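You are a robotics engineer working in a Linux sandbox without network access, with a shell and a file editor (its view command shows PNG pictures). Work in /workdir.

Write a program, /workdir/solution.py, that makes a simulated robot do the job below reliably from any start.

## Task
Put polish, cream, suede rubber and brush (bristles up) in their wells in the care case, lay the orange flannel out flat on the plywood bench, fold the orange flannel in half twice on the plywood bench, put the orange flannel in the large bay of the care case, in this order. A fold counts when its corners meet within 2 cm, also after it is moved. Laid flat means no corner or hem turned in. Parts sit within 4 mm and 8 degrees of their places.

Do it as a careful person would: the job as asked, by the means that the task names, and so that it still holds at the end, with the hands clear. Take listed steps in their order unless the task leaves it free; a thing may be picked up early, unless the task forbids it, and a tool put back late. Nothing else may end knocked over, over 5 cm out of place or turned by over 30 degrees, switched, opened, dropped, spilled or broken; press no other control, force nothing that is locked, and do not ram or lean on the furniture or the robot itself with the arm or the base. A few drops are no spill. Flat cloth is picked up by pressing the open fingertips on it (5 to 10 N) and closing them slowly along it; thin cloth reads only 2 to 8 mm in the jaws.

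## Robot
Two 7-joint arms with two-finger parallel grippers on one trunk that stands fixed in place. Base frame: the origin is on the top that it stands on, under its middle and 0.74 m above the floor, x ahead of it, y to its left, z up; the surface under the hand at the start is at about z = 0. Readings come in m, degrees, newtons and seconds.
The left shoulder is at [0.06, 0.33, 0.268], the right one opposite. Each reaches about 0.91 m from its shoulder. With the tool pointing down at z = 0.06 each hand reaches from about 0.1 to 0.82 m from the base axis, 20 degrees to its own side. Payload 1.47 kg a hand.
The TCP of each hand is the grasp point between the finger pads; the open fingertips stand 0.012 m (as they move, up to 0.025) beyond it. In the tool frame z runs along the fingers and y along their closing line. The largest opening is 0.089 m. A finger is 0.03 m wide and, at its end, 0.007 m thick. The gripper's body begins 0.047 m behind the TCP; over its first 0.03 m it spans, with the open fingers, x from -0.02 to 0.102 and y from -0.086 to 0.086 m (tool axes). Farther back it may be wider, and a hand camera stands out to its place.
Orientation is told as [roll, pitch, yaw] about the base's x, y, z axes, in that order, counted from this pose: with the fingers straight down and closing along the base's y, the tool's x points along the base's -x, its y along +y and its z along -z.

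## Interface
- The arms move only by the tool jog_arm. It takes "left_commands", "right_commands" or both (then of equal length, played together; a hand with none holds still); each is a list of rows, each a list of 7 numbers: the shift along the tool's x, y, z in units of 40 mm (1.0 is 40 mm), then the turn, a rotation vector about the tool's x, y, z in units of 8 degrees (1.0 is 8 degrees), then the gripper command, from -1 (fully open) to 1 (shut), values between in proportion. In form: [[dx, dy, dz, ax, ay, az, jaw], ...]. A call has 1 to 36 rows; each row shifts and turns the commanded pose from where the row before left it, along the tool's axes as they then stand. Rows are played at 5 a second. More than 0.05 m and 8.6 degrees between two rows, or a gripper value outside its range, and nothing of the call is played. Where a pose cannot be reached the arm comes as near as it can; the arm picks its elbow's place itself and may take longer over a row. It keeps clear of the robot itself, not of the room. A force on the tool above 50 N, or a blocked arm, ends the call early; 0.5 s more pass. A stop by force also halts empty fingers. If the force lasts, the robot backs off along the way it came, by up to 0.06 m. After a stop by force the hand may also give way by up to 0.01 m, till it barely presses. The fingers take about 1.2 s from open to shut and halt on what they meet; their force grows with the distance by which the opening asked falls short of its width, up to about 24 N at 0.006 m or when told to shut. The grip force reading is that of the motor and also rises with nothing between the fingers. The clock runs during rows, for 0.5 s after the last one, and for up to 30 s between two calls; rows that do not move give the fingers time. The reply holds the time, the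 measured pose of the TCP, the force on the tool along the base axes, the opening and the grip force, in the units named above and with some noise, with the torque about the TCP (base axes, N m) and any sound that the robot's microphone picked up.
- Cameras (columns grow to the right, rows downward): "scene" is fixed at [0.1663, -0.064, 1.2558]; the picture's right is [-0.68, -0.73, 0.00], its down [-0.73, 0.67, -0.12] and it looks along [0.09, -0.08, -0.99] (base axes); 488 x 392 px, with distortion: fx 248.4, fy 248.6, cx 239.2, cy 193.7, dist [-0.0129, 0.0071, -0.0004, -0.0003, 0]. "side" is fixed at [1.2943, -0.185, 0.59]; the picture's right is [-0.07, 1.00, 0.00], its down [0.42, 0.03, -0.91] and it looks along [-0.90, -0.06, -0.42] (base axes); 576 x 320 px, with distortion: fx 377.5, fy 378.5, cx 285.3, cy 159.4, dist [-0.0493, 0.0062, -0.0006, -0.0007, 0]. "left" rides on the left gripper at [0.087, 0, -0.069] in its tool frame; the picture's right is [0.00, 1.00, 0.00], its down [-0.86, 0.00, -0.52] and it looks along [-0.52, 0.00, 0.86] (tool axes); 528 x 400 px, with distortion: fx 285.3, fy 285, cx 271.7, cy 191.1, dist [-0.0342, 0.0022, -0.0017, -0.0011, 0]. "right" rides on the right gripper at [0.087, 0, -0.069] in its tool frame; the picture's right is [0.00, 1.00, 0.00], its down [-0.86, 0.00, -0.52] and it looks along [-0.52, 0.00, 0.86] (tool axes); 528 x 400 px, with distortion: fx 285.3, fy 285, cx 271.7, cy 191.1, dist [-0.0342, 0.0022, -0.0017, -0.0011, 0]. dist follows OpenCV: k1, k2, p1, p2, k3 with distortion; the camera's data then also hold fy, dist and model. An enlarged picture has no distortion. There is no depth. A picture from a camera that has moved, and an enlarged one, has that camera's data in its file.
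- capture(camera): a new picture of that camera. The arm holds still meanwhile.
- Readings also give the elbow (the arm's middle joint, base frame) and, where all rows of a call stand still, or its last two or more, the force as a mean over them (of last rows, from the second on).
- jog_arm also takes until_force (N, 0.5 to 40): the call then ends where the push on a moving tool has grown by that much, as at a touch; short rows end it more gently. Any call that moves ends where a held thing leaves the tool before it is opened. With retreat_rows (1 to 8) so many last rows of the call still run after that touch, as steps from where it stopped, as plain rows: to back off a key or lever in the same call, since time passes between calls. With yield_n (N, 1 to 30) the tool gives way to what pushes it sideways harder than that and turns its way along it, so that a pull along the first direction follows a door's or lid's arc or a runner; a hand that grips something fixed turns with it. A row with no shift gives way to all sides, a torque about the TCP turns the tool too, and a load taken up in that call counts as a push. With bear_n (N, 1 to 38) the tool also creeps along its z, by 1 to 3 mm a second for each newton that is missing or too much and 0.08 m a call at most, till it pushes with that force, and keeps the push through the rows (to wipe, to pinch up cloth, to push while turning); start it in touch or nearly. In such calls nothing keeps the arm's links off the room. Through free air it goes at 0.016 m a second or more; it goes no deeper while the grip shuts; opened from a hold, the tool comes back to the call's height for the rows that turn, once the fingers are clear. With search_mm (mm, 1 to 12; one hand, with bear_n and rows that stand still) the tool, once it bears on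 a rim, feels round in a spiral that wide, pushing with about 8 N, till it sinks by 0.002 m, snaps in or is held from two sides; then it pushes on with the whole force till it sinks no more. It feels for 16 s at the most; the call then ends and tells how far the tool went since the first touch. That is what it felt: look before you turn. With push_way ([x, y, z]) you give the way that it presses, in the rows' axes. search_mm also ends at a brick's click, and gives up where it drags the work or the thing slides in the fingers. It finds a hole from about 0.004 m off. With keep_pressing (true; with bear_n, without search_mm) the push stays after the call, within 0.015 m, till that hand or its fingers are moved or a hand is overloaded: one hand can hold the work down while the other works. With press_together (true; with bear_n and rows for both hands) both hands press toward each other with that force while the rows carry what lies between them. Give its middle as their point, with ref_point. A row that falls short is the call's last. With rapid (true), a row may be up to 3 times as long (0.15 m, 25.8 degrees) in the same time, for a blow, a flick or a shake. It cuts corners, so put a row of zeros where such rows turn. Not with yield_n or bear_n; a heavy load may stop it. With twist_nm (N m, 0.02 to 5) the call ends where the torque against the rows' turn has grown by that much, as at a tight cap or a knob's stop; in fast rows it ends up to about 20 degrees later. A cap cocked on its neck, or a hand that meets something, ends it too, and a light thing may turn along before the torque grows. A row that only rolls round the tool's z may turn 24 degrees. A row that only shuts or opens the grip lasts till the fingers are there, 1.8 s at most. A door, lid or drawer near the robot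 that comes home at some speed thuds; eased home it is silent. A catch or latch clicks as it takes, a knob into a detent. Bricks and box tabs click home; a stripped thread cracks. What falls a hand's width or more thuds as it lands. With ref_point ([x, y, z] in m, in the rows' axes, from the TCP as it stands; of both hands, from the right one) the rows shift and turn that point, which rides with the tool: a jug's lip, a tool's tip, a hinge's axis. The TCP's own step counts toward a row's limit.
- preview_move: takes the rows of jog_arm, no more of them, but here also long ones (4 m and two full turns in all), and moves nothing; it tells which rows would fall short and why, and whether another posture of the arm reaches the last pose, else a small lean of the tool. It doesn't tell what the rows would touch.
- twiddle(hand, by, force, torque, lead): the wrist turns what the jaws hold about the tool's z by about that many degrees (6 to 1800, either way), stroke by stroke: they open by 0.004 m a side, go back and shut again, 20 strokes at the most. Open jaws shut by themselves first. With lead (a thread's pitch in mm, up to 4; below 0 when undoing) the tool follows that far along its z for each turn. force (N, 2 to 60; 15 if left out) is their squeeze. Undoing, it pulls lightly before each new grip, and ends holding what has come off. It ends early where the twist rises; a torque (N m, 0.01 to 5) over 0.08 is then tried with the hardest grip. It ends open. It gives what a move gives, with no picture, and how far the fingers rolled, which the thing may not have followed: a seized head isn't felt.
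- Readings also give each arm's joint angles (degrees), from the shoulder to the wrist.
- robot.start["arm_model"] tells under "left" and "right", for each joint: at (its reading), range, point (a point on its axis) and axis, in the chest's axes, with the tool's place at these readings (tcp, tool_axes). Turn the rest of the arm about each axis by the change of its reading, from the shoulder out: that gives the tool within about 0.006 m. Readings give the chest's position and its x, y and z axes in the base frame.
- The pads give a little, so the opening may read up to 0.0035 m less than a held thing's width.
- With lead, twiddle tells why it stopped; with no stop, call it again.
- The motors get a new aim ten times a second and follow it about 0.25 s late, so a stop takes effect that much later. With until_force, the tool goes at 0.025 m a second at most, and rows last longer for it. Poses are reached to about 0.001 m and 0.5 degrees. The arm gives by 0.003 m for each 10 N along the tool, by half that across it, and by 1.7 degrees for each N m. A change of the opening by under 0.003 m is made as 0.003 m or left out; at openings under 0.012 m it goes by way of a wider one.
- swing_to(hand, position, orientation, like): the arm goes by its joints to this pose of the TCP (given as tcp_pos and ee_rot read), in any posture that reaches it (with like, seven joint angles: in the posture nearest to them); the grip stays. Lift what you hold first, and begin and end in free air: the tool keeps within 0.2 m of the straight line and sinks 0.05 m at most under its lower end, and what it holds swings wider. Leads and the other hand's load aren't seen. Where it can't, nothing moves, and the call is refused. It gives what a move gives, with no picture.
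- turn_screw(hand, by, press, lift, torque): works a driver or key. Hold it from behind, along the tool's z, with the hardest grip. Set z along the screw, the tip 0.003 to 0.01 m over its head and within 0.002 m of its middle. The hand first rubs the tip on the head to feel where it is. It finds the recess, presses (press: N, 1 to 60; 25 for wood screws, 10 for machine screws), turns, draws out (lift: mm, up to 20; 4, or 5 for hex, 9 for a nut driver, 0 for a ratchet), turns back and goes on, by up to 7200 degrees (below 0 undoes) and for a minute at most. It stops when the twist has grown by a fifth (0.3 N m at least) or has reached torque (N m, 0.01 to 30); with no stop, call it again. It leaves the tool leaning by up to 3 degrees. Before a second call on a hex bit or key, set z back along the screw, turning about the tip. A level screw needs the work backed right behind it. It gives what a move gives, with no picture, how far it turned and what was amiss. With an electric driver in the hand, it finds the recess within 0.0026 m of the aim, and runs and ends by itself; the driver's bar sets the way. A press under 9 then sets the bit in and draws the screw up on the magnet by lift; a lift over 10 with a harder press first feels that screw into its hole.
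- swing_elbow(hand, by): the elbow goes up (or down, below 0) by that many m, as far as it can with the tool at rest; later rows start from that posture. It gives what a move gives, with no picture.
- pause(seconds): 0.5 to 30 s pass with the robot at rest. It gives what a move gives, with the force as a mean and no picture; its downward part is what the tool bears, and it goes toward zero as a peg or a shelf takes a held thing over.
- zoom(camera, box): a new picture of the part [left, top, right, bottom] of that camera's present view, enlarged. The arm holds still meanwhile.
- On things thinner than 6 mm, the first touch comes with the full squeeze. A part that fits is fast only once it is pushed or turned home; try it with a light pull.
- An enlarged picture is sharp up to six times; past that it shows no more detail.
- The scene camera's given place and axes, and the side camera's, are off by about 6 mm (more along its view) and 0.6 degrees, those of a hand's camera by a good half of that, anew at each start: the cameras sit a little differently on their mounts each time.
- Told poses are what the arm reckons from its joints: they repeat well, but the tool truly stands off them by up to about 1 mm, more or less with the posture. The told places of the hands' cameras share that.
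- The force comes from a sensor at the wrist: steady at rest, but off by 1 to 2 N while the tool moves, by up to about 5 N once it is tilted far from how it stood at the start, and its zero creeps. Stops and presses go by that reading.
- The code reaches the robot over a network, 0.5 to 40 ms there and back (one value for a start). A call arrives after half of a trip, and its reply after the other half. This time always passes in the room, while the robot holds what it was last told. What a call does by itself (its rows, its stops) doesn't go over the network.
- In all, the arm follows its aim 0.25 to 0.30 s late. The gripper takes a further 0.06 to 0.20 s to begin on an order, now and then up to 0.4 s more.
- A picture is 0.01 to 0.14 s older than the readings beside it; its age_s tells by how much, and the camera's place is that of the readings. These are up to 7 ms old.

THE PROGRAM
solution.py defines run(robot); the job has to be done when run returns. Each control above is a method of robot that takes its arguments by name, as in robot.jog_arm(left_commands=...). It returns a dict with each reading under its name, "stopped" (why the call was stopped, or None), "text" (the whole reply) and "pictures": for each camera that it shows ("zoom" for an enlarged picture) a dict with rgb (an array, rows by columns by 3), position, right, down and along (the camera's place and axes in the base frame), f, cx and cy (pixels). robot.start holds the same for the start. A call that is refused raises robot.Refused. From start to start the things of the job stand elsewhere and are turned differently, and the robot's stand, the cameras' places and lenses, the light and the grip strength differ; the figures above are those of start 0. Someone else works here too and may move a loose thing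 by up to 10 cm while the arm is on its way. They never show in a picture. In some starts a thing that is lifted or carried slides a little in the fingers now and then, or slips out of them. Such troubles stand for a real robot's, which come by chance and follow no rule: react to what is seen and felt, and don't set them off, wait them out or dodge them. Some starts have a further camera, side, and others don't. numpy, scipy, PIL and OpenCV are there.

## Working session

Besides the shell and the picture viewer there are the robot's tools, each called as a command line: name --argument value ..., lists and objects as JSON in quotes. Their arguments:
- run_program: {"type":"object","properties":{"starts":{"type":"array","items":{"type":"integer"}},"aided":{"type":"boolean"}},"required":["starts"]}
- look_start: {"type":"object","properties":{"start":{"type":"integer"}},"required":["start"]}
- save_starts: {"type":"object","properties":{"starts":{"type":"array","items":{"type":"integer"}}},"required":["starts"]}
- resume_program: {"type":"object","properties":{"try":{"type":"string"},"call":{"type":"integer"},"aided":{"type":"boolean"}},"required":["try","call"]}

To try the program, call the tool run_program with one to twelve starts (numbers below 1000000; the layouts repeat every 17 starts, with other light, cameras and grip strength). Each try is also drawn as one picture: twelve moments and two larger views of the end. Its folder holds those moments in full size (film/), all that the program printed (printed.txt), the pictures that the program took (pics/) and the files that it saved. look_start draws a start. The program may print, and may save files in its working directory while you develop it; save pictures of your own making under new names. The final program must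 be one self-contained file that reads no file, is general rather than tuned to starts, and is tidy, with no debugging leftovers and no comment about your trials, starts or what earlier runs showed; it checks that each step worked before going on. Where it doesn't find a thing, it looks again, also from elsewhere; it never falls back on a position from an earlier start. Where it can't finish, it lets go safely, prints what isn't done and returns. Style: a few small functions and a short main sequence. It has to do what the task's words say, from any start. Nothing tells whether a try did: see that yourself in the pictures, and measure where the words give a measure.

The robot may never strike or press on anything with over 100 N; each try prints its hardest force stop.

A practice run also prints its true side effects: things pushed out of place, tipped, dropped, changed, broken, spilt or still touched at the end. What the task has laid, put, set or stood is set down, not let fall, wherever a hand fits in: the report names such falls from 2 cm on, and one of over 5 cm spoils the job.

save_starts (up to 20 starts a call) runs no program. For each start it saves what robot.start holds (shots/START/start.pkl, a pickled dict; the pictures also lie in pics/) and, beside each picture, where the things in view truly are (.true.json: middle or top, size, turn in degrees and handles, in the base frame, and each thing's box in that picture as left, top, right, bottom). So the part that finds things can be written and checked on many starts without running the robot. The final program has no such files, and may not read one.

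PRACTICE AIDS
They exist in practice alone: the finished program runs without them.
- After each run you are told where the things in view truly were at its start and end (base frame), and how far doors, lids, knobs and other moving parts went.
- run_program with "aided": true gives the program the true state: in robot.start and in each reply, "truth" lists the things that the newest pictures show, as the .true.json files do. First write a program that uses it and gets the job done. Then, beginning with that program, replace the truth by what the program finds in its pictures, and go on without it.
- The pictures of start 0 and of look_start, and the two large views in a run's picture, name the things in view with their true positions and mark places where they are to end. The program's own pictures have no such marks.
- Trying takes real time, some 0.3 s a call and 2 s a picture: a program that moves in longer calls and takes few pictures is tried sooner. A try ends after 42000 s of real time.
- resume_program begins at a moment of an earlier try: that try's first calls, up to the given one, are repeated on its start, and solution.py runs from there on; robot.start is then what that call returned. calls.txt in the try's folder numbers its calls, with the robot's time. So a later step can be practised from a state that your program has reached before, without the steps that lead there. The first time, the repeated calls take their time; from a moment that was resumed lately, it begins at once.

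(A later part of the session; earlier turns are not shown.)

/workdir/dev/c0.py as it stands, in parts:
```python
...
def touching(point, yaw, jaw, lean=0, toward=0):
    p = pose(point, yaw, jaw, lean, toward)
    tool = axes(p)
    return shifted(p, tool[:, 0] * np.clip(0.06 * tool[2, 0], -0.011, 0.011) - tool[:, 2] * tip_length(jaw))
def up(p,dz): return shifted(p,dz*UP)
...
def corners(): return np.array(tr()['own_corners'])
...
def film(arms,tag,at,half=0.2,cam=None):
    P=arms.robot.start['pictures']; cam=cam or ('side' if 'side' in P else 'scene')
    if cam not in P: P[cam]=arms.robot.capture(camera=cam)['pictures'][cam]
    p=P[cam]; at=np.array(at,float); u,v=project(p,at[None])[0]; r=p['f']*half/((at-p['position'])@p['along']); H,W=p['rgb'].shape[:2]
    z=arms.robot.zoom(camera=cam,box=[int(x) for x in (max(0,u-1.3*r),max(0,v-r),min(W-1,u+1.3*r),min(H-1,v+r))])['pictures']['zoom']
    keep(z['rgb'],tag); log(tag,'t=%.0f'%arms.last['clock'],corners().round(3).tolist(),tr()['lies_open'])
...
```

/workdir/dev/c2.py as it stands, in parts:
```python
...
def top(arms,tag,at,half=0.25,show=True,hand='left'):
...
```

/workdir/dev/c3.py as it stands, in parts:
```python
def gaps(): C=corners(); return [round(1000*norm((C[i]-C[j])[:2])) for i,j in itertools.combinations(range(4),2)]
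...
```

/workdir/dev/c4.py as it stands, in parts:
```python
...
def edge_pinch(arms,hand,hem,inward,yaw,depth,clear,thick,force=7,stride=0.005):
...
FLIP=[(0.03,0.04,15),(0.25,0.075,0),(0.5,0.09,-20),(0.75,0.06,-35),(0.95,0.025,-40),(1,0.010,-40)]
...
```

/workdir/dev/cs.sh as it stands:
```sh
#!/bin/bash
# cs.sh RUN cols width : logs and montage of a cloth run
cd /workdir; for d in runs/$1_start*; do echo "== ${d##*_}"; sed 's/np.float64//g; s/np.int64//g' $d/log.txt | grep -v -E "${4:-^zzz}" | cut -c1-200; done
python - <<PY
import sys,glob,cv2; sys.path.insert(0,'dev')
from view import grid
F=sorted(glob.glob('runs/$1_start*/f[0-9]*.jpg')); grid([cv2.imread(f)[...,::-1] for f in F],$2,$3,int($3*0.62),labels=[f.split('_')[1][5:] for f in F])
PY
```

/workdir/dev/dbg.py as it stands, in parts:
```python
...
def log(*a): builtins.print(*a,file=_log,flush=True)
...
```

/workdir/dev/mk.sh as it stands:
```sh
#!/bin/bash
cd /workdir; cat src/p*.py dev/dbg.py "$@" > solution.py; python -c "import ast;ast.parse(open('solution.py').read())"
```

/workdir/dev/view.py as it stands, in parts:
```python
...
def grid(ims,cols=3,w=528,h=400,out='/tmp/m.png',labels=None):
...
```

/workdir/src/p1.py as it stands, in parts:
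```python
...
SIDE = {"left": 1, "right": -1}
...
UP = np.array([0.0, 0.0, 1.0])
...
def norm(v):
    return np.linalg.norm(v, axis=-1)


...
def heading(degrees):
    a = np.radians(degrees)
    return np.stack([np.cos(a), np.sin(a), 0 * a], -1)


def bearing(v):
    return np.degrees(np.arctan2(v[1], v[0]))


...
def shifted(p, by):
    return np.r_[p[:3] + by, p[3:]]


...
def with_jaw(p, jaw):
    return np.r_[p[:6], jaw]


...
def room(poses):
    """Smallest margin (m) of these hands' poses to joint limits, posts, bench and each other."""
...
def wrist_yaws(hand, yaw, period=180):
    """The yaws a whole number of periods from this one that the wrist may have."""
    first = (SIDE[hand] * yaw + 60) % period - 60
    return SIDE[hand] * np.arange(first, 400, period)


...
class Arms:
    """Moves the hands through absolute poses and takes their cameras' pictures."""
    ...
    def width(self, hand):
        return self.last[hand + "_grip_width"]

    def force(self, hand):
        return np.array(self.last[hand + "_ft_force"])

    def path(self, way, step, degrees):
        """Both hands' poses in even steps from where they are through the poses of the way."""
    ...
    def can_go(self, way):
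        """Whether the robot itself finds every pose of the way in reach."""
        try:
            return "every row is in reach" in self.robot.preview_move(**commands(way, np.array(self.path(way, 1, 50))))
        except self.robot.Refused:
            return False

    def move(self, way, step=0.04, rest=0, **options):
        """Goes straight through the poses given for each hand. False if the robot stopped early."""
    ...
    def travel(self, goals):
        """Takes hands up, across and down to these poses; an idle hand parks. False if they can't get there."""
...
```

resume_program --try "027_start0" --call 90 --aided true

```text
start 0: the program ran to its end; ended at 202 s after 31 calls; force stops 0; side effects: none; picture: runs/029_start0/film.png
truly, at the start (base frame, m): red polish tin middle [0.272, -0.315, 0.025], turned 90.0 degrees; blue cream jar middle [0.285, 0.074, 0.02], turned -176.0 degrees; shoe brush middle [0.247, -0.17, 0.028], turned 169.0 degrees; grey suede rubber middle [0.292, -0.058, 0.024], turned -130.0 degrees; orange flannel middle [0.347, 0.228, 0.019], its own corners [[0.432, 0.246, 0.001], [0.34, 0.307, 0.001], [0.243, 0.209, 0.011], [0.421, 0.149, 0.005]], 28% lying open; plywood bench top [0.202, -0.21, 0.0], turned 90.0 degrees; large bay of the care case top [0.442, -0.233, 0.017], turned 90.0 degrees; wooden care case middle [0.442, -0.16, 0.027], turned 90.0 degrees; care kit board middle [0.387, -0.16, 0.006], turned 90.0 degrees
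truly, at the end (base frame, m): red polish tin middle [0.272, -0.319, 0.025], turned 90.0 degrees; blue cream jar middle [0.232, 0.068, 0.02], turned 6.0 degrees; shoe brush middle [0.247, -0.174, 0.028], turned 169.0 degrees; grey suede rubber middle [0.292, -0.063, 0.024], turned -130.0 degrees; orange flannel middle [0.412, 0.104, 0.006], its own corners [[0.342, 0.026, 0.007], [0.338, 0.041, 0.001], [0.375, 0.053, 0.026], [0.349, 0.047, 0.027]], 27% lying open; plywood bench top [0.202, -0.21, 0.0], turned 90.0 degrees; large bay of the care case top [0.449, -0.292, 0.017], turned 92.0 degrees
truly, parts that move: far heel margin turns from 0 (shut) to 80 (open) degrees: 74.5 at the start, 74.5 to 74.5 on the way, 74.5 at the end; near waist margin turns from 0 (shut) to 80 (open) degrees: 75.9 at the start, 75.9 to 75.9 on the way, 75.9 at the end
```

```bash
cd /workdir; sed -i 's/grid(\[cv2.imread(f)\[...,::-1\] for f in F\],$2,$3,$3,/grid([cv2.imread(f)[...,::-1] for f in F],$2,$3,int($3*0.62),/' dev/cs.sh; cat dev/view.py | head -30; dev/cs.sh 029 4 400
```

```text
import numpy as np, cv2
def grid(ims,cols=3,w=528,h=400,out='/tmp/m.png',labels=None):
    rows=(len(ims)+cols-1)//cols; W=np.zeros((rows*h,cols*w,3),np.uint8)
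    for k,i in enumerate(ims):
        if i.ndim==2: i=np.dstack([i]*3)
        i=np.clip(i,0,255).astype(np.uint8); s=min(w/i.shape[1],h/i.shape[0]); i=cv2.resize(i,(int(i.shape[1]*s),int(i.shape[0]*s)),interpolation=cv2.INTER_AREA if s<1 else cv2.INTER_LINEAR)
        if labels: cv2.putText(i,str(labels[k]),(3,14),0,0.45,(255,255,0),1)
        W[k//cols*h:k//cols*h+i.shape[0],k%cols*w:k%cols*w+i.shape[1]]=i
    cv2.imwrite(out,W[...,::-1])
== start0
start t=173 z [0.008, 0.001, 0.001, 0.001] 0.5 area 0.57 sides [0.286 0.017 0.297 0.035] [(None, 0), (0, 1), (2, 7), (None, 8), (3, 12)]
[[0.342 0.055 0.008]
 [0.339 0.07  0.001]
 [0.368 0.366 0.001]
 [0.344 0.341 0.001]]
  pressed dz -0.0012 [-2.6  0.5  8.1] [0.06 0.05 0.01] 0.0665
  pinched 0.0032 [  0.4088   0.3172   0.0256 180.3    -11.3998  -0.0597   0.    ] [0.2 3.2 6. ] [0.09 0.01 0.  ]
pinch t=184 [[0.341, 0.055, 0.007], [0.339, 0.07, 0.001], [0.379, 0.328, 0.001], [0.355, 0.336, 0.007]] 0.46
f lift 3.2 t=186 [[0.342, 0.053, 0.007], [0.339, 0.068, 0.001], [0.371, 0.313, 0.036], [0.35, 0.324, 0.045]] 0.45
f apex 3.2 t=189 [[0.342, 0.053, 0.007], [0.339, 0.068, 0.001], [0.37, 0.211, 0.095], [0.345, 0.208, 0.108]] 0.31
f down t=193 [[0.342, 0.051, 0.007], [0.339, 0.067, 0.001], [0.371, 0.101, 0.019], [0.346, 0.076, 0.031]] 0.26
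f open t=195 [[0.342, 0.049, 0.008], [0.339, 0.065, 0.001], [0.373, 0.102, 0.027], [0.347, 0.075, 0.032]] 0.27
f off t=198 [[0.342, 0.026, 0.007], [0.338, 0.041, 0.001], [0.375, 0.053, 0.026], [0.349, 0.047, 0.027]] 0.27
end t=202 z [0.007, 0.001, 0.026, 0.027] 0.27 area 0.30 sides [0.03  0.017 0.046 0.027] [(0, 2), (None, 3), (None, 4), (None, 8)]
[[0.342 0.026 0.007]
 [0.338 0.041 0.001]
 [0.375 0.053 0.026]
 [0.349 0.047 0.027]] [16, 43, 22, 39, 13, 27]
```

View /tmp/m.png

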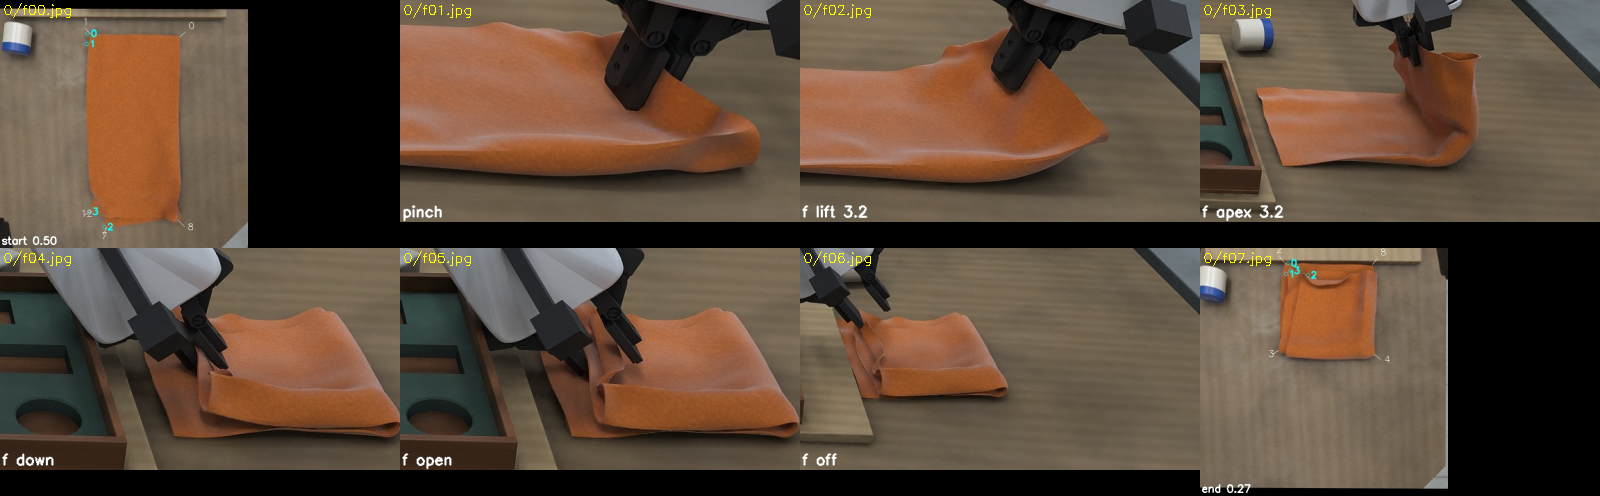

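```bash
cd /workdir; python - <<'EOF'
import sys,cv2; sys.path.insert(0,'dev')
from view import grid
grid([cv2.imread('runs/029_start0/f%02d.jpg'%i)[...,::-1] for i in (1,2,3,4,5,6)],3,576,320)
EOF
```

```text
(no output)
```

View /tmp/m.png

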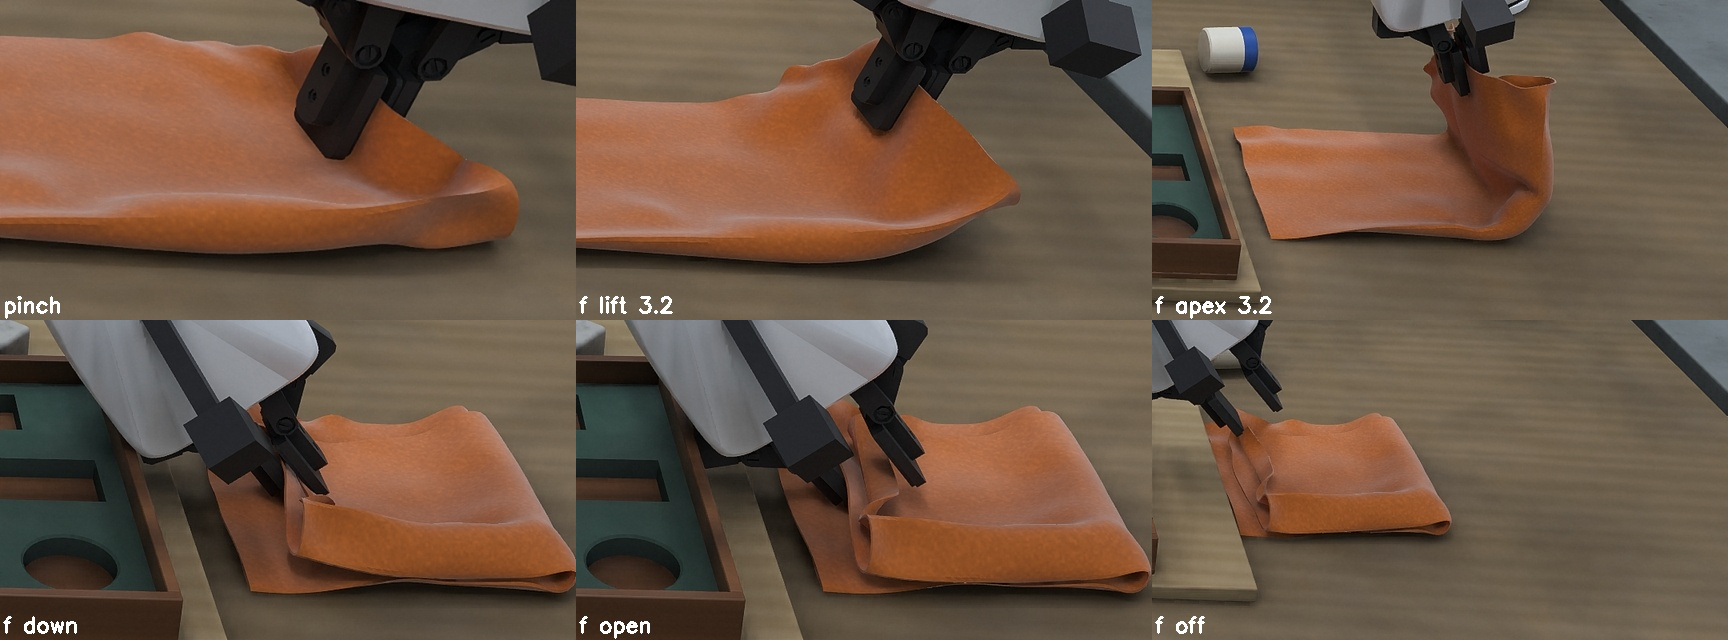

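```bash
cd /workdir; python - <<'EOF'
s=open('dev/c4.py').read()
s=s[:s.index('FLIP=')]+'''FLIP=[(0.03,0.04,10),(0.25,0.075,0),(0.5,0.09,-10),(0.75,0.06,-15),(0.95,0.025,-10),(1,0.012,0)]
def flip(arms,hand,pin,end,way,yaw,tag,prof=FLIP,w=0.024):
    P=[touching((pin+(end-pin)*s)*[1,1,0]+z*UP,yaw,0,l,way) for s,z,l in prof]; mid=(pin+end)/2+0.03*UP
    assert arms.can_go({hand:P})
    arms.move({hand:P[:1]},step=0.01,rest=2); film(arms,tag+' lift %.1f'%(arms.width(hand)*1e3),pin+0.02*UP,0.08,'side')
    arms.move({hand:P[1:]},step=0.012,rest=2); film(arms,tag+' down',end+0.02*UP,0.06,'side')
    arms.move({hand:[with_jaw(shifted(P[-1],j/2*heading(way)),j) for j in (0.008,0.016,w)]},rest=2); film(arms,tag+' open',end+0.02*UP,0.06,'side')
    arms.move({hand:shifted(arms.at[hand],0.015*heading(way))},step=0.006,rest=2); film(arms,tag+' comb',end+0.02*UP,0.06,'side')
    q=shifted(arms.at[hand],0.02*heading(way)+0.003*UP)
    arms.move({hand:[q,up(q,0.04)]},step=0.008,rest=2); film(arms,tag+' off',mid-0.02*UP,0.12,'side'); arms.holding.discard(hand)
'''
open('dev/c4.py','w').write(s)
EOF
cat > dev/c1.py <<'EOF'
def run(robot):
    arms=Arms(robot); case=np.array([0.442,-0.16]); view=np.array([0.40,case[1]+0.36,0])
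    arms.robot.capture(camera='scene'); C=corners()
    hi=C[C[:,1]>0.2]; lo=C[C[:,1]<0.2]; x=C[:,0].mean()+0.06; depth=0.03
    hem=np.array([x,0.058,0]); pin=edge_pinch(arms,'left',hem,90,180,depth,0.012,0.0024)
    film(arms,'pinch',pin,0.05,'side')
    flip(arms,'left',pin,np.array([x,0.347-depth,0]),90,180,'f')
    C,T=top(arms,'end',view+[0,0.05,0],0.16); log(C,gaps())
EOF
dev/mk.sh dev/c0.py dev/c2.py dev/c3.py dev/c4.py dev/c1.py
```

```text
(no output)
```

resume_program --try "027_start0" --call 90 --aided true

```text
start 0: the program ran to its end; ended at 203 s after 28 calls; force stops 0; side effects: none; picture: runs/030_start0/film.png
truly, at the start (base frame, m): red polish tin middle [0.272, -0.315, 0.025], turned 90.0 degrees; blue cream jar middle [0.285, 0.074, 0.02], turned -176.0 degrees; shoe brush middle [0.247, -0.17, 0.028], turned 169.0 degrees; grey suede rubber middle [0.292, -0.058, 0.024], turned -130.0 degrees; orange flannel middle [0.347, 0.228, 0.019], its own corners [[0.432, 0.246, 0.001], [0.34, 0.307, 0.001], [0.243, 0.209, 0.011], [0.421, 0.149, 0.005]], 28% lying open; plywood bench top [0.202, -0.21, 0.0], turned 90.0 degrees; large bay of the care case top [0.442, -0.233, 0.017], turned 90.0 degrees; wooden care case middle [0.442, -0.16, 0.027], turned 90.0 degrees; care kit board middle [0.387, -0.16, 0.006], turned 90.0 degrees
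truly, at the end (base frame, m): red polish tin middle [0.272, -0.315, 0.025], turned 90.0 degrees; blue cream jar middle [0.232, 0.068, 0.02], turned 6.0 degrees; shoe brush middle [0.247, -0.17, 0.028], turned 169.0 degrees; grey suede rubber middle [0.292, -0.058, 0.024], turned -130.0 degrees; orange flannel middle [0.412, 0.275, 0.006], its own corners [[0.347, 0.35, 0.005], [0.335, 0.314, 0.016], [0.366, 0.364, 0.001], [0.34, 0.34, 0.001]], 27% lying open; plywood bench top [0.202, -0.21, 0.0], turned 90.0 degrees; large bay of the care case top [0.442, -0.233, 0.017], turned 90.0 degrees
truly, parts that move: far heel margin turns from 0 (shut) to 80 (open) degrees: 74.5 at the start, 74.5 to 74.5 on the way, 74.5 at the end; near waist margin turns from 0 (shut) to 80 (open) degrees: 75.9 at the start, 75.9 to 75.9 on the way, 75.9 at the end; far waist margin turns from 0 (shut) to 80 (open) degrees: 74.1 at the start, 74.1 to 74.1 on the way, 74.1 at the end
```

```bash
cd /workdir; dev/cs.sh 030 3 520
```

```text
== start0
  pressed dz -0.0007 [-3.4  0.9  9.2] [ 0.05  0.12 -0.02] 0.0428
  pinched 0.0027 [  0.4092   0.0796   0.026  179.749   11.1974  -0.5523   0.    ] [-0.4 -1.   7. ] [0.03 0.01 0.  ]
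pinch t=183 [[0.359, 0.068, 0.03], [0.354, 0.071, 0.001], [0.366, 0.362, 0.001], [0.343, 0.336, 0.001]] 0.47
f lift 2.7 t=186 [[0.354, 0.084, 0.065], [0.341, 0.091, 0.041], [0.366, 0.362, 0.001], [0.343, 0.336, 0.001]] 0.46
f down t=192 [[0.349, 0.315, 0.039], [0.34, 0.314, 0.024], [0.366, 0.364, 0.001], [0.342, 0.339, 0.001]] 0.26
f open t=194 [[0.349, 0.35, 0.014], [0.339, 0.316, 0.016], [0.366, 0.364, 0.001], [0.341, 0.339, 0.001]] 0.26
f comb t=195 [[0.349, 0.35, 0.011], [0.337, 0.315, 0.017], [0.366, 0.364, 0.001], [0.341, 0.339, 0.001]] 0.26
f off t=198 [[0.347, 0.35, 0.005], [0.335, 0.314, 0.016], [0.366, 0.364, 0.001], [0.34, 0.34, 0.001]] 0.27
end t=203 z [0.005, 0.016, 0.001, 0.001] 0.27 area 0.30 sides [0.013 0.04  0.061 0.035] [(None, 2), (None, 3), (None, 12), (0, 16), (2, 24)]
[[0.347 0.35  0.005]
 [0.335 0.314 0.016]
 [0.366 0.364 0.001]
 [0.34  0.34  0.001]] [38, 24, 12, 59, 26, 35]
```

View /tmp/m.png

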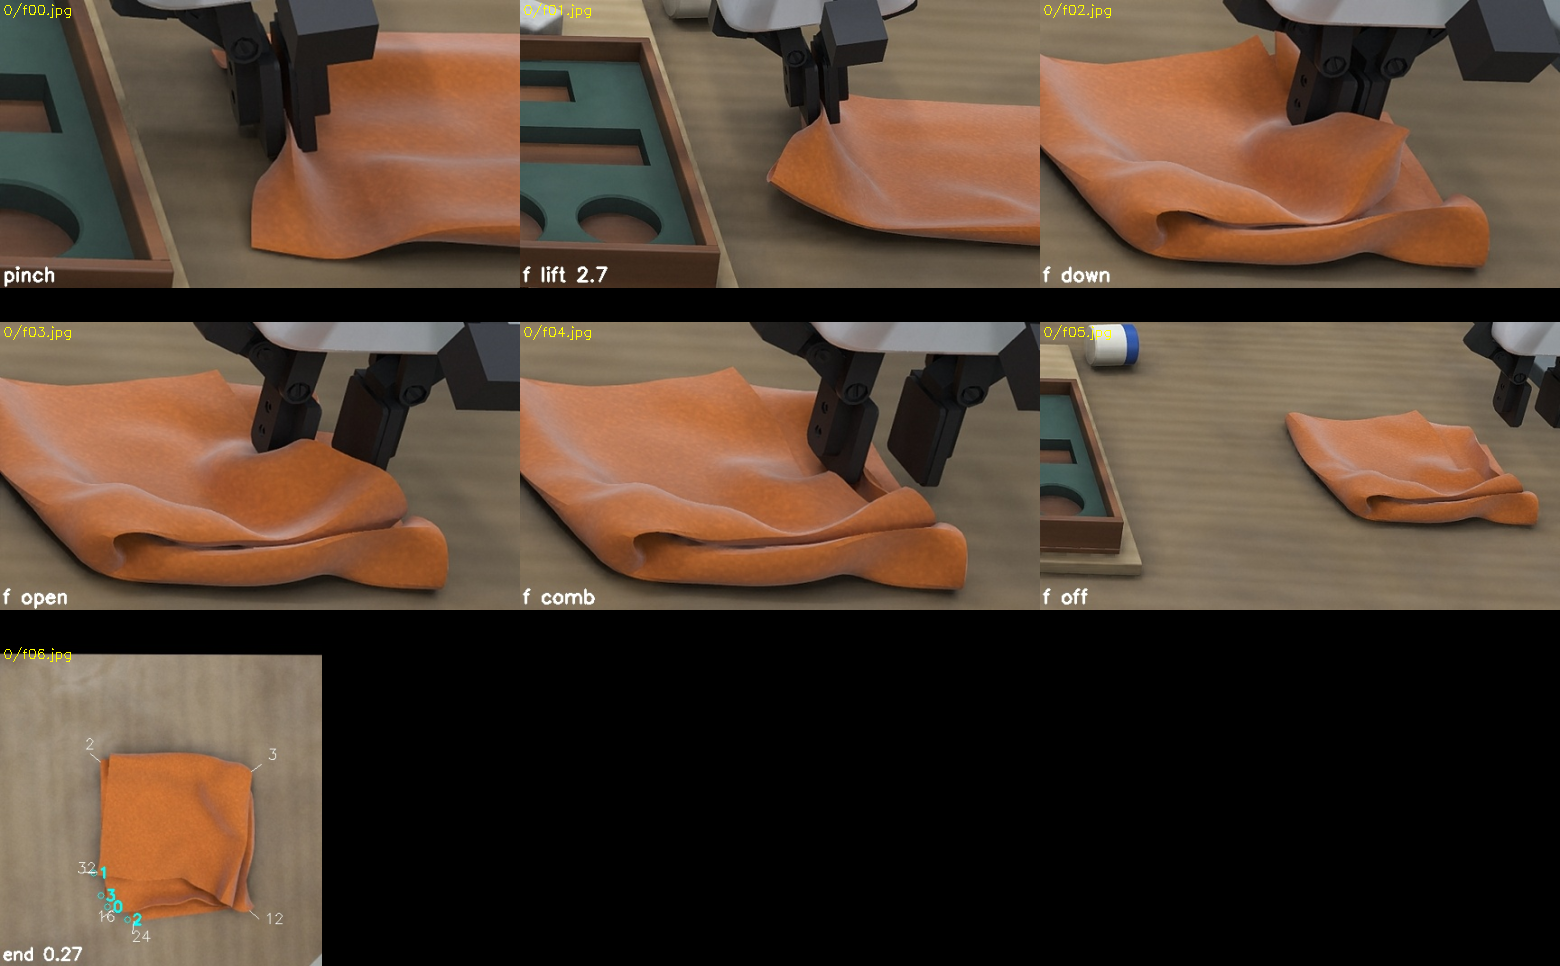

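```bash
cd /workdir; for r in 024 025 026 027; do for d in runs/${r}_start*; do echo "== $d"; grep -E "area" $d/log.txt | sed 's/np.float64//g' | cut -c1-130; done; done; head -5 runs/026_start0/calls.txt; grep -n -E "zoom|capture" runs/026_start0/calls.txt | cut -c1-80 | tail -30
```

```text
== runs/024_start0
start t=6 z [0.001, 0.001, 0.011, 0.005] 0.28 area 0.17 sides [0.098 0.11  0.138 0.188] diag [0.193 0.178] [(None, 166), (0, 80), 
laid0 t=40 z [0.006, 0.003, 0.002, 0.001] 0.37 area 0.41 sides [0.119 0.168 0.173 0.145] diag [0.204 0.221] [(None, 102), (2, 160)
laid1 t=74 z [0.001, 0.001, 0.031, 0.005] 0.49 area 0.56 sides [0.215 0.156 0.242 0.184] diag [0.392 0.06 ] [(None, 132), (None, 1
laid2 t=113 z [0.001, 0.02, 0.001, 0.001] 0.34 area 0.31 sides [0.187 0.271 0.138 0.178] diag [0.355 0.154] [(None, 137), (None, 7
laid3 t=156 z [0.002, 0.001, 0.002, 0.002] 0.25 area 0.15 sides [0.095 0.195 0.1   0.113] diag [0.182 0.172] [(None, 101), (None, 
== runs/024_start10
start t=6 z [0.001, 0.002, 0.001, 0.004] 0.32 area 0.36 sides [0.088 0.106 0.143 0.204] diag [0.199 0.172] [(None, 109), (3, 99), 
laid0 t=42 z [0.002, 0.001, 0.001, 0.003] 0.4 area 0.44 sides [0.191 0.129 0.216 0.264] diag [0.292 0.082] [(None, 123), (0, 162),
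laid1 t=84 z [0.001, 0.001, 0.001, 0.001] 0.27 area 0.30 sides [0.165 0.114 0.186 0.228] diag [0.1   0.052] [(2, 83), (3, 109), (N
laid2 t=119 z [0.001, 0.001, 0.025, 0.001] 0.3 area 0.32 sides [0.173 0.114 0.192 0.241] diag [0.109 0.059] [(None, 107), (None, 1
laid3 t=153 z [0.001, 0.001, 0.001, 0.002] 0.34 area 0.38 sides [0.121 0.031 0.218 0.214] diag [0.238 0.092] [(None, 97), (None, 9
== runs/025_start0
s0 t=9 z [0.001, 0.001, 0.011, 0.005] 0.28 area 0.30 sides [0.098 0.11  0.138 0.188] [(3, 1), (1, 11), (2, 12), (None, 12), (None,
k00 t=40 z [0.008, 0.002, 0.001, 0.001] 0.57 area 0.61 sides [0.26  0.172 0.154 0.263] [(1, 1), (0, 1), (2, 1), (None, 12), (None,
s1 t=86 z [0.013, 0.003, 0.021, 0.003] 0.92 area 1.05 sides [0.285 0.283 0.279 0.282] [(3, 1), (1, 1), (0, 1), (2, 17)]
s2 t=154 z [0.001, -0.012, 0.002, 0.016] 0.58 area 0.63 sides [0.17  0.178 0.108 0.263] [(None, 2), (3, 13), (None, 13), (1, 16)]
k20 t=186 z [0.003, 0.005, 0.001, 0.032] 0.36 area 0.39 sides [0.223 0.077 0.123 0.172] [(None, 5), (None, 5), (None, 11), (None, 
end t=208 z [0.001, 0.005, 0.001, 0.03] 0.3 area 0.34 sides [0.122 0.092 0.121 0.046] [(None, 5), (None, 6), (None, 6), (None, 7),
== runs/025_start9
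s0 t=10 z [0.001, 0.002, 0.003, 0.004] 0.3 area 0.33 sides [0.109 0.111 0.128 0.204] [(3, 1), (2, 5), (None, 8), (0, 11), (1, 16)]
k00 t=40 z [0.001, 0.002, 0.002, 0.001] 0.48 area 0.54 sides [0.177 0.154 0.062 0.238] [(1, 1), (None, 11), (None, 16), (None, 19)
k01 t=55 z [0.001, 0.002, 0.003, 0.003] 0.41 area 0.38 sides [0.106 0.166 0.069 0.087] [(1, 1), (None, 5), (None, 6), (None, 11), 
k02 t=64 z [0.003, 0.002, 0.003, 0.172] 0.28 area 0.41 sides [0.183 0.176 0.066 0.187] [(1, 1), (None, 4), (None, 31), (None, 48),
s1 t=76 z [0.003, 0.002, 0.003, 0.005] 0.34 area 0.38 sides [0.141 0.21  0.07  0.051] [(1, 1), (0, 1), (None, 4), (None, 6)]
k10 t=108 z [0.001, 0.003, 0.001, 0.001] 0.43 area 0.46 sides [0.112 0.245 0.152 0.187] [(2, 6), (None, 8), (0, 12), (None, 14), (
s2 t=129 z [0.001, 0.001, 0.001, 0.001] 0.41 area 0.46 sides [0.114 0.23  0.134 0.187] [(2, 2), (None, 5), (0, 12), (1, 18), (None
k20 t=156 z [0.001, 0.001, 0.001, 0.001] 0.38 area 0.42 sides [0.112 0.185 0.029 0.184] [(0, 3), (None, 6), (None, 8), (None, 11),
k21 t=171 z [0.001, 0.002, 0.019, 0.001] 0.31 area 0.24 sides [0.133 0.206 0.062 0.185] [(0, 2), (None, 6), (None, 7), (None, 8), 
k22 t=181 z [0.001, 0.048, 0.16, 0.001] 0.23 area 0.37 sides [0.129 0.172 0.119 0.215] [(0, 1), (None, 4), (None, 6), (None, 15), 
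end t=193 z [0.001, 0.001, 0.001, 0.001] 0.37 area 0.41 sides [0.131 0.167 0.085 0.208] [(0, 3), (None, 5), (None, 6), (None, 6), 
== runs/026_start0
s0 t=86 z [0.013, 0.003, 0.021, 0.003] 0.92 area 1.05 sides [0.285 0.283 0.279 0.282] [(1, 1), (3, 1), (0, 1), (2, 18)]
s1 t=125 z [0.004, 0.003, 0.001, 0.001] 0.96 area 1.08 sides [0.281 0.276 0.291 0.285] [(2, 0), (1, 1), (0, 5), (3, 9)]
s2 t=181 z [0.006, 0.001, 0.001, 0.002] 0.89 area 1.03 sides [0.287 0.233 0.28  0.274] [(None, 2), (3, 2), (0, 3), (None, 8), (2, 
s3 t=219 z [0.012, 0.001, 0.001, 0.012] 0.88 area 1.01 sides [0.282 0.222 0.274 0.28 ] [(3, 1), (None, 2), (0, 3), (None, 12), (2,
s4 t=251 z [0.015, 0.001, 0.012, 0.02] 0.89 area 1.02 sides [0.28  0.222 0.286 0.279] [(None, 2), (3, 2), (2, 3), (0, 4)]
s5 t=288 z [0.015, 0.014, 0.01, 0.014] 0.88 area 1.01 sides [0.288 0.234 0.26  0.274] [(3, 1), (None, 3), (0, 3), (2, 6), (None, 1
k5 t=318 z [0.015, 0.001, 0.001, 0.027] 0.68 area 0.76 sides [0.26  0.263 0.242 0.122] [(0, 1), (None, 2), (None, 4), (None, 8), (
s6 t=347 z [0.012, 0.001, 0.001, 0.014] 0.7 area 0.79 sides [0.277 0.26  0.244 0.137] [(0, 1), (None, 3), (None, 8), (3, 11), (Non
s7 t=400 z [0.002, 0.001, 0.009, 0.009] 0.99 area 1.10 sides [0.281 0.295 0.284 0.276] [(0, 0), (None, 3), (1, 5), (3, 7), (None, 
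k7 t=434 z [0.011, 0.001, 0.003, 0.001] 0.38 area 0.40 sides [0.227 0.247 0.161 0.158] [(None, 5), (1, 9), (None, 13), (None, 15),
end t=449 z [0.001, 0.001, 0.003, 0.001] 0.38 area 0.42 sides [0.227 0.247 0.161 0.158] [(0, 2), (None, 5), (1, 7), (None, 9), (No
== runs/027_start0
flat t=126 z [0.004, 0.003, 0.001, 0.001] 0.96 area 1.08 sides [0.279 0.281 0.29  0.284] [(2, 0), (1, 1), (0, 2), (3, 4)]
fold1 t=172 z [0.005, 0.001, 0.001, 0.003] 0.5 area 0.57 sides [0.287 0.012 0.295 0.017] [(None, 1), (2, 1), (0, 2), (None, 5)]
fold2 t=202 z [0.01, 0.001, 0.001, 0.016] 0.27 area 0.30 sides [0.032 0.111 0.158 0.137] [(None, 0), (1, 0), (None, 4), (0, 8), (N
1 3.2 s swing_to
2 9.2 s swing_to
3 9.2 s zoom
4 14.3 s swing_to
5 14.4 s preview_move
3:3 9.2 s zoom
15:15 39.5 s zoom
34:34 68.8 s zoom
36:36 74.6 s zoom
44:44 85.8 s zoom
45:45 85.8 s capture
46:46 85.8 s zoom
63:63 124.6 s capture
64:64 124.6 s zoom
84:84 160.0 s capture
85:85 160.0 s zoom
87:87 166.0 s zoom
95:95 180.7 s capture
96:96 180.7 s zoom
113:113 218.6 s capture
114:114 218.6 s zoom
131:131 251.3 s capture
132:132 251.3 s zoom
149:149 288.5 s capture
150:150 288.5 s zoom
164:164 318.0 s capture
165:165 318.0 s zoom
181:181 347.1 s capture
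182:182 347.1 s zoom
208:208 400.2 s capture
209:209 400.2 s zoom
223:223 434.3 s capture
224:224 434.4 s zoom
233:233 448.9 s capture
234:234 448.9 s zoom
```

```bash
cd /workdir; cat >> dev/c4.py <<'EOF'
def hem_now(arms,x,view):
    C=corners(); lo=C[np.argsort(C[:,1])[:2]]; lo=lo[np.argsort(lo[:,0])]; return lo
def eprobe(arms,tag,hem,inward,depth,clear=0.008,thick=0.0012,stride=0.005,yaw=None,hand='left'):
    yaw=yaw or min(wrist_yaws(hand,inward+90),key=lambda y:abs(y-180*SIDE[hand]))
    pin=edge_pinch(arms,hand,hem,inward,yaw,depth,clear,thick,stride=stride); w0=arms.width(hand); q=arms.at[hand]
    arms.move({hand:up(q,0.03)},step=0.01,rest=2); film(arms,'%s %.1f %.1f'%(tag,w0*1e3,arms.width(hand)*1e3),pin+0.03*UP,0.04,'side')
    arms.move({hand:up(q,0.002)},step=0.01); q=arms.at[hand]
    arms.move({hand:[with_jaw(shifted(q,-j/2*heading(inward)),j) for j in (0.008,0.016,0.024,0.032,0.04)]},rest=2)
    arms.move({hand:up(arms.at[hand],0.04)},step=0.015); arms.holding.discard(hand)
EOF
cat > dev/c1.py <<'EOF'
def run(robot):
    arms=Arms(robot); case=np.array([0.442,-0.16]); view=np.array([0.40,case[1]+0.36,0])
    arms.robot.capture(camera='scene'); C,T=top(arms,'start',view,0.2)
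    for tag,s,depth in (('mid d20',0.5,0.02),('mid d26',0.65,0.026),('mid d32',0.5,0.032),('mid d40',0.65,0.04),('end d20',0.88,0.02),('end d26',0.88,0.026),('end d32',0.88,0.032)):
        a,b=hem_now(arms,0,view); eprobe(arms,tag,a+s*(b-a),bearing(b-a)+90,depth)
    for tag,depth in (('diag d30',0.03),('diag d40',0.04)):
        a,b=hem_now(arms,0,view); eprobe(arms,tag,b,bearing(b-a)+135,depth,0.004)
    C,T=top(arms,'end',view,0.2)
EOF
dev/mk.sh dev/c0.py dev/c2.py dev/c3.py dev/c4.py dev/c1.py
```

```text
(no output)
```

resume_program --try "026_start0" --call 64 --aided true

```text
start 0: the program ran to its end; ended at 284 s after 139 calls; force stops 0; side effects: none; picture: runs/031_start0/film.png
truly, at the start (base frame, m): red polish tin middle [0.272, -0.315, 0.025], turned 90.0 degrees; blue cream jar middle [0.285, 0.074, 0.02], turned -176.0 degrees; shoe brush middle [0.247, -0.17, 0.028], turned 169.0 degrees; grey suede rubber middle [0.292, -0.058, 0.024], turned -130.0 degrees; orange flannel middle [0.347, 0.228, 0.019], its own corners [[0.432, 0.246, 0.001], [0.34, 0.307, 0.001], [0.243, 0.209, 0.011], [0.421, 0.149, 0.005]], 28% lying open; plywood bench top [0.202, -0.21, 0.0], turned 90.0 degrees; large bay of the care case top [0.442, -0.233, 0.017], turned 90.0 degrees; wooden care case middle [0.442, -0.16, 0.027], turned 90.0 degrees; care kit board middle [0.387, -0.16, 0.006], turned 90.0 degrees
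truly, at the end (base frame, m): red polish tin middle [0.254, -0.328, 0.025], turned 86.0 degrees; blue cream jar middle [0.232, 0.068, 0.02], turned 6.0 degrees; shoe brush middle [0.238, -0.182, 0.028], turned 165.0 degrees; grey suede rubber middle [0.291, -0.073, 0.024], turned -134.0 degrees; orange flannel middle [0.41, 0.165, 0.002], its own corners [[0.27, 0.017, 0.007], [0.536, 0.039, 0.001], [0.558, 0.315, 0.001], [0.265, 0.298, 0.001]], 97% lying open; plywood bench top [0.202, -0.21, 0.0], turned 90.0 degrees; large bay of the care case top [0.428, -0.262, 0.017], turned 86.0 degrees
```

```bash
cd /workdir; dev/cs.sh 031 4 400 'pressed|pinched'; grep pressed runs/031*/log.txt | head -3
```

```text
== start0
start t=126 z [0.004, 0.003, 0.001, 0.001] 0.96 area 1.08 sides [0.279 0.281 0.29  0.284] [(2, 0), (1, 1), (0, 2), (3, 4)]
  STOP t 136.4 stopped in row 3 (left hand): the held thing left the tool; the commanded pose is now the measured o jog_arm {} [[36.6, 11.3, 0.0, 137.0, -5.1, 34.8, 46.1], [-58.1, -8.1, -1.6, 130.7, -
mid d20 0.0 0.0 t=136 [[0.262, 0.058, 0.003], [0.54, 0.081, 0.003], [0.529, 0.372, 0.001], [0.247, 0.338, 0.001]] 0.96
mid d26 0.0 0.0 t=152 [[0.261, 0.036, 0.005], [0.545, 0.062, 0.002], [0.53, 0.352, 0.001], [0.242, 0.318, 0.001]] 0.97
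  SHORT t 165.7 left [  0.4028   0.0511   0.0282 183.3665   0.91     0.0535   0.04  ] [ 0.0006 -0.0036  0.0066 -0.1665 -1.0043 -0.159   0.    ] [37.0, 15.2, 2.4, 134.3, -1.2, 30.4, 43.5] [-2.6, -2.4, 
mid d32 0.9 0.9 t=173 [[0.26, 0.031, 0.005], [0.546, 0.049, 0.002], [0.536, 0.341, 0.001], [0.245, 0.311, 0.001]] 0.98
  SHORT t 183.6 left [  0.4464   0.0534   0.0272 182.9815   0.7703   0.0401   0.048 ] [ 0.0002 -0.0047  0.0059 -0.4815 -0.7659 -0.14    0.    ] [35.2, 20.2, 0.9, 126.9, -0.7, 32.8, 39.0] [-3.7, -3.8, 
mid d40 0.0 0.0 t=191 [[0.262, 0.026, 0.005], [0.548, 0.045, 0.002], [0.537, 0.336, 0.001], [0.247, 0.307, 0.001]] 0.98
  SHORT t 202.3 left [  0.5135   0.0359   0.0291 180.9981   1.2533   0.0218   0.028 ] [-0.0002 -0.0046  0.0064 -0.0973 -0.9486 -0.3171  0.    ] [33.6, 29.3, -0.1, 111.3, -0.6, 39.3, 34.8] [-2.5, -2.2,
end d20 0.0 0.0 t=208 [[0.261, 0.026, 0.006], [0.548, 0.031, 0.002], [0.546, 0.323, 0.001], [0.253, 0.303, 0.001]] 0.97
end d26 2.4 2.0 t=225 [[0.271, 0.02, 0.01], [0.544, 0.045, 0.029], [0.557, 0.314, 0.001], [0.264, 0.299, 0.001]] 0.95
end d32 3.2 2.4 t=240 [[0.27, 0.018, 0.007], [0.543, 0.042, 0.025], [0.558, 0.314, 0.001], [0.264, 0.299, 0.001]] 0.95
diag d30 10.4 10.4 t=259 [[0.27, 0.018, 0.007], [0.529, 0.04, 0.026], [0.558, 0.315, 0.001], [0.264, 0.299, 0.001]] 0.96
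diag d40 2.4 2.4 t=275 [[0.27, 0.017, 0.007], [0.519, 0.053, 0.027], [0.558, 0.315, 0.001], [0.265, 0.298, 0.001]] 0.95
end t=284 z [0.007, 0.001, 0.001, 0.001] 0.97 area 1.11 sides [0.281 0.267 0.277 0.293] [(2, 0), (0, 2), (3, 3)]
  pressed dz -0.0001 [-1.7  0.8  8.9] [0.21 0.06 0.04] 0.0284
  pressed dz 0.0033 [-2.6  1.7  7.1] [-0.14  0.03 -0.08] 0.0337
  pressed dz 0.0106 [-1.9 -1.   8. ] [-0.24  0.12 -0.05] 0.0408
```

View /tmp/m.png

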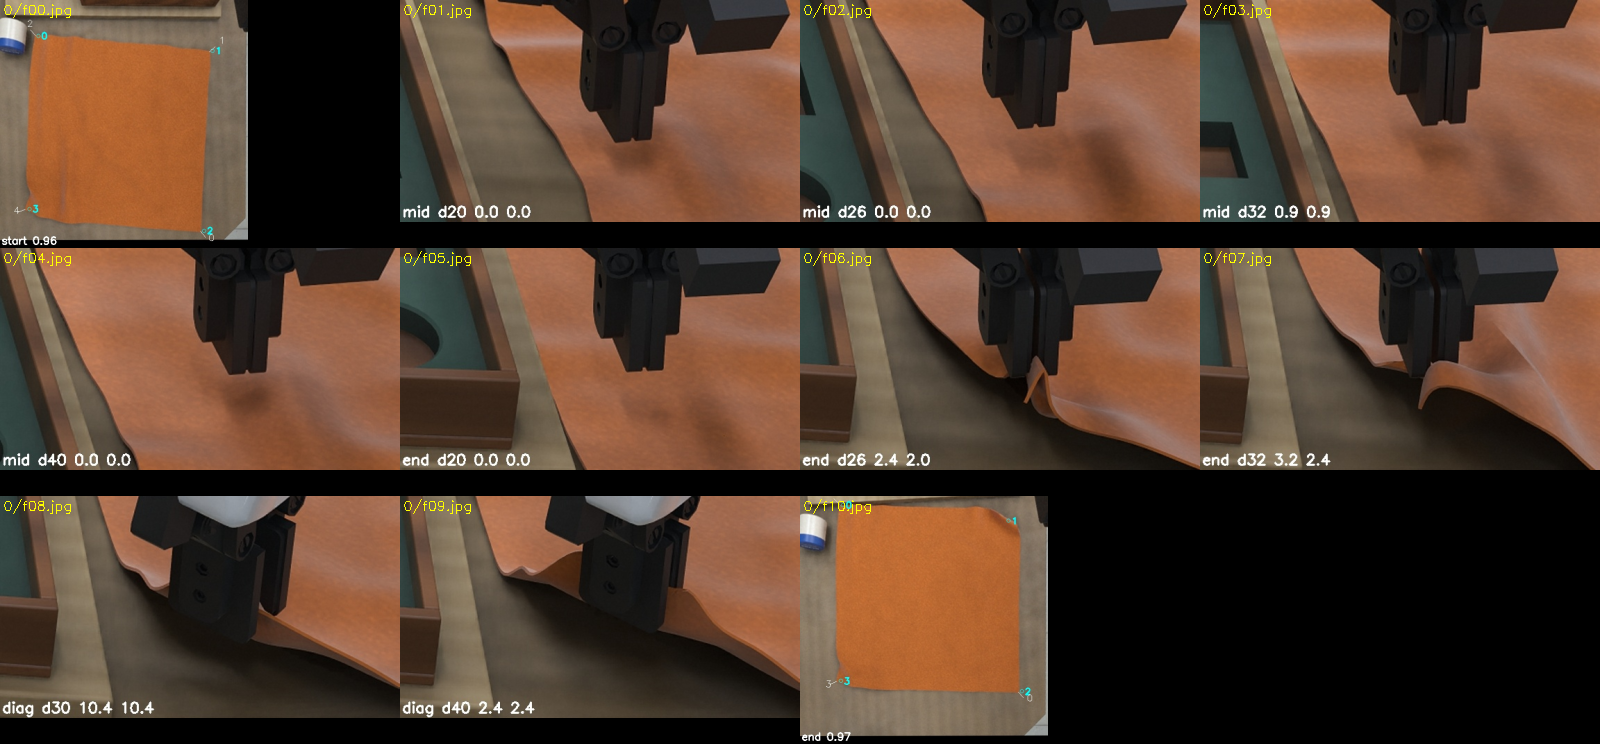

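```bash
cd /workdir; cat >> dev/c4.py <<'EOF'
def slide(arms,moves,force=3,step=0.004):
    """moves: hand -> (from, to)"""
    opts={h:[[up(p,0.1),p,shifted(p,(b-a)*[1,1,0])] for y in wrist_yaws(h,0,90) for l in (0,15,30) for p in [touching(a*[1,1,0],y,0,l,bearing(a-np.array([0.06,0.33*SIDE[h],0])))] if room({h:p})>0] for h,(a,b) in moves.items()}
    plans=[dict(zip(opts,c)) for c in itertools.product(*opts.values())]
    plans.sort(key=lambda wy:-min(0.02,room({h:w[1] for h,w in wy.items()}))+sum(0.0006*norm(w[1][4:6])+0.00002*abs(w[1][3]-arms.at[h][3]) for h,w in wy.items()))
    wy=next(wy for wy in plans[:5] if arms.travel({h:up(w[1],0.04) for h,w in wy.items()}))
    arms.move({h:up(w[1],0.015) for h,w in wy.items()},step=0.02); arms.move({h:up(w[1],0.005) for h,w in wy.items()},step=0.006)
    arms.move({h:arms.at[h] for h in wy},rest=3,bear_n=force); log('  pressed',[(arms.at[h][2].round(4),arms.force(h)) for h in wy])
    arms.move({h:np.r_[w[2][:2],arms.at[h][2:]] for h,w in wy.items()},step=step,rest=2,bear_n=force)
    log('  slid',[((arms.at[h]-w[2])[:3].round(4),arms.force(h)) for h,w in wy.items()])
    arms.move({h:up(arms.at[h],0.04) for h in wy},step=0.015)
EOF
cat > dev/c1.py <<'EOF'
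def run(robot):
    arms=Arms(robot); case=np.array([0.442,-0.16]); view=np.array([0.40,case[1]+0.36,0])
    arms.robot.capture(camera='scene')
    for k in range(2):
        C=corners(); log(C,gaps())
        slide(arms,{'right':(C[0]+[0.035,0.035,0],C[1]+[0.035,0.035,0]),'left':(C[3]+[0.035,-0.035,0],C[2]+[0.035,-0.035,0])})
        C,T=top(arms,'slid%d'%k,view,0.18); film(arms,'side',view,0.14,'side')
    C=corners(); log(C,gaps())
    hi=C[C[:,1]>0.2]; lo=C[C[:,1]<0.2]; x=C[:,0].mean()+0.06; depth=0.036
    hem=np.array([x,lo[:,1].mean(),0]); pin=edge_pinch(arms,'left',hem,90,180,depth,0.01,0.0024)
    film(arms,'pinch',pin,0.05,'side')
    flip(arms,'left',pin,np.array([x+(hi-lo)[:,0].mean(),hi[:,1].mean()-depth,0]),90,180,'f')
    C,T=top(arms,'end',view+[0,0.08,0],0.13); log(C,gaps())
EOF
dev/mk.sh dev/c0.py dev/c2.py dev/c3.py dev/c4.py dev/c1.py
```

```text
(no output)
```

resume_program --try "027_start0" --call 90 --aided true

```text
start 0: the program ran to its end; ended at 242 s after 62 calls; force stops 0; side effects: none; picture: runs/032_start0/film.png
truly, at the start (base frame, m): red polish tin middle [0.272, -0.315, 0.025], turned 90.0 degrees; blue cream jar middle [0.285, 0.074, 0.02], turned -176.0 degrees; shoe brush middle [0.247, -0.17, 0.028], turned 169.0 degrees; grey suede rubber middle [0.292, -0.058, 0.024], turned -130.0 degrees; orange flannel middle [0.347, 0.228, 0.019], its own corners [[0.432, 0.246, 0.001], [0.34, 0.307, 0.001], [0.243, 0.209, 0.011], [0.421, 0.149, 0.005]], 28% lying open; plywood bench top [0.202, -0.21, 0.0], turned 90.0 degrees; large bay of the care case top [0.442, -0.233, 0.017], turned 90.0 degrees; wooden care case middle [0.442, -0.16, 0.027], turned 90.0 degrees; care kit board middle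 [0.387, -0.16, 0.006], turned 90.0 degrees
truly, at the end (base frame, m): red polish tin middle [0.272, -0.315, 0.025], turned 90.0 degrees; blue cream jar middle [0.232, 0.068, 0.02], turned 6.0 degrees; shoe brush middle [0.247, -0.17, 0.028], turned 169.0 degrees; grey suede rubber middle [0.292, -0.058, 0.024], turned -130.0 degrees; orange flannel middle [0.47, 0.333, 0.008], its own corners [[0.423, 0.353, 0.019], [0.497, 0.273, 0.018], [0.401, 0.412, 0.001], [0.381, 0.386, 0.001]], 26% lying open; plywood bench top [0.202, -0.21, 0.0], turned 90.0 degrees; large bay of the care case top [0.442, -0.233, 0.017], turned 90.0 degrees
truly, parts that move: far heel margin turns from 0 (shut) to 80 (open) degrees: 74.5 at the start, 74.5 to 74.5 on the way, 74.5 at the end; near waist margin turns from 0 (shut) to 80 (open) degrees: 75.9 at the start, 75.9 to 75.9 on the way, 75.9 at the end
```

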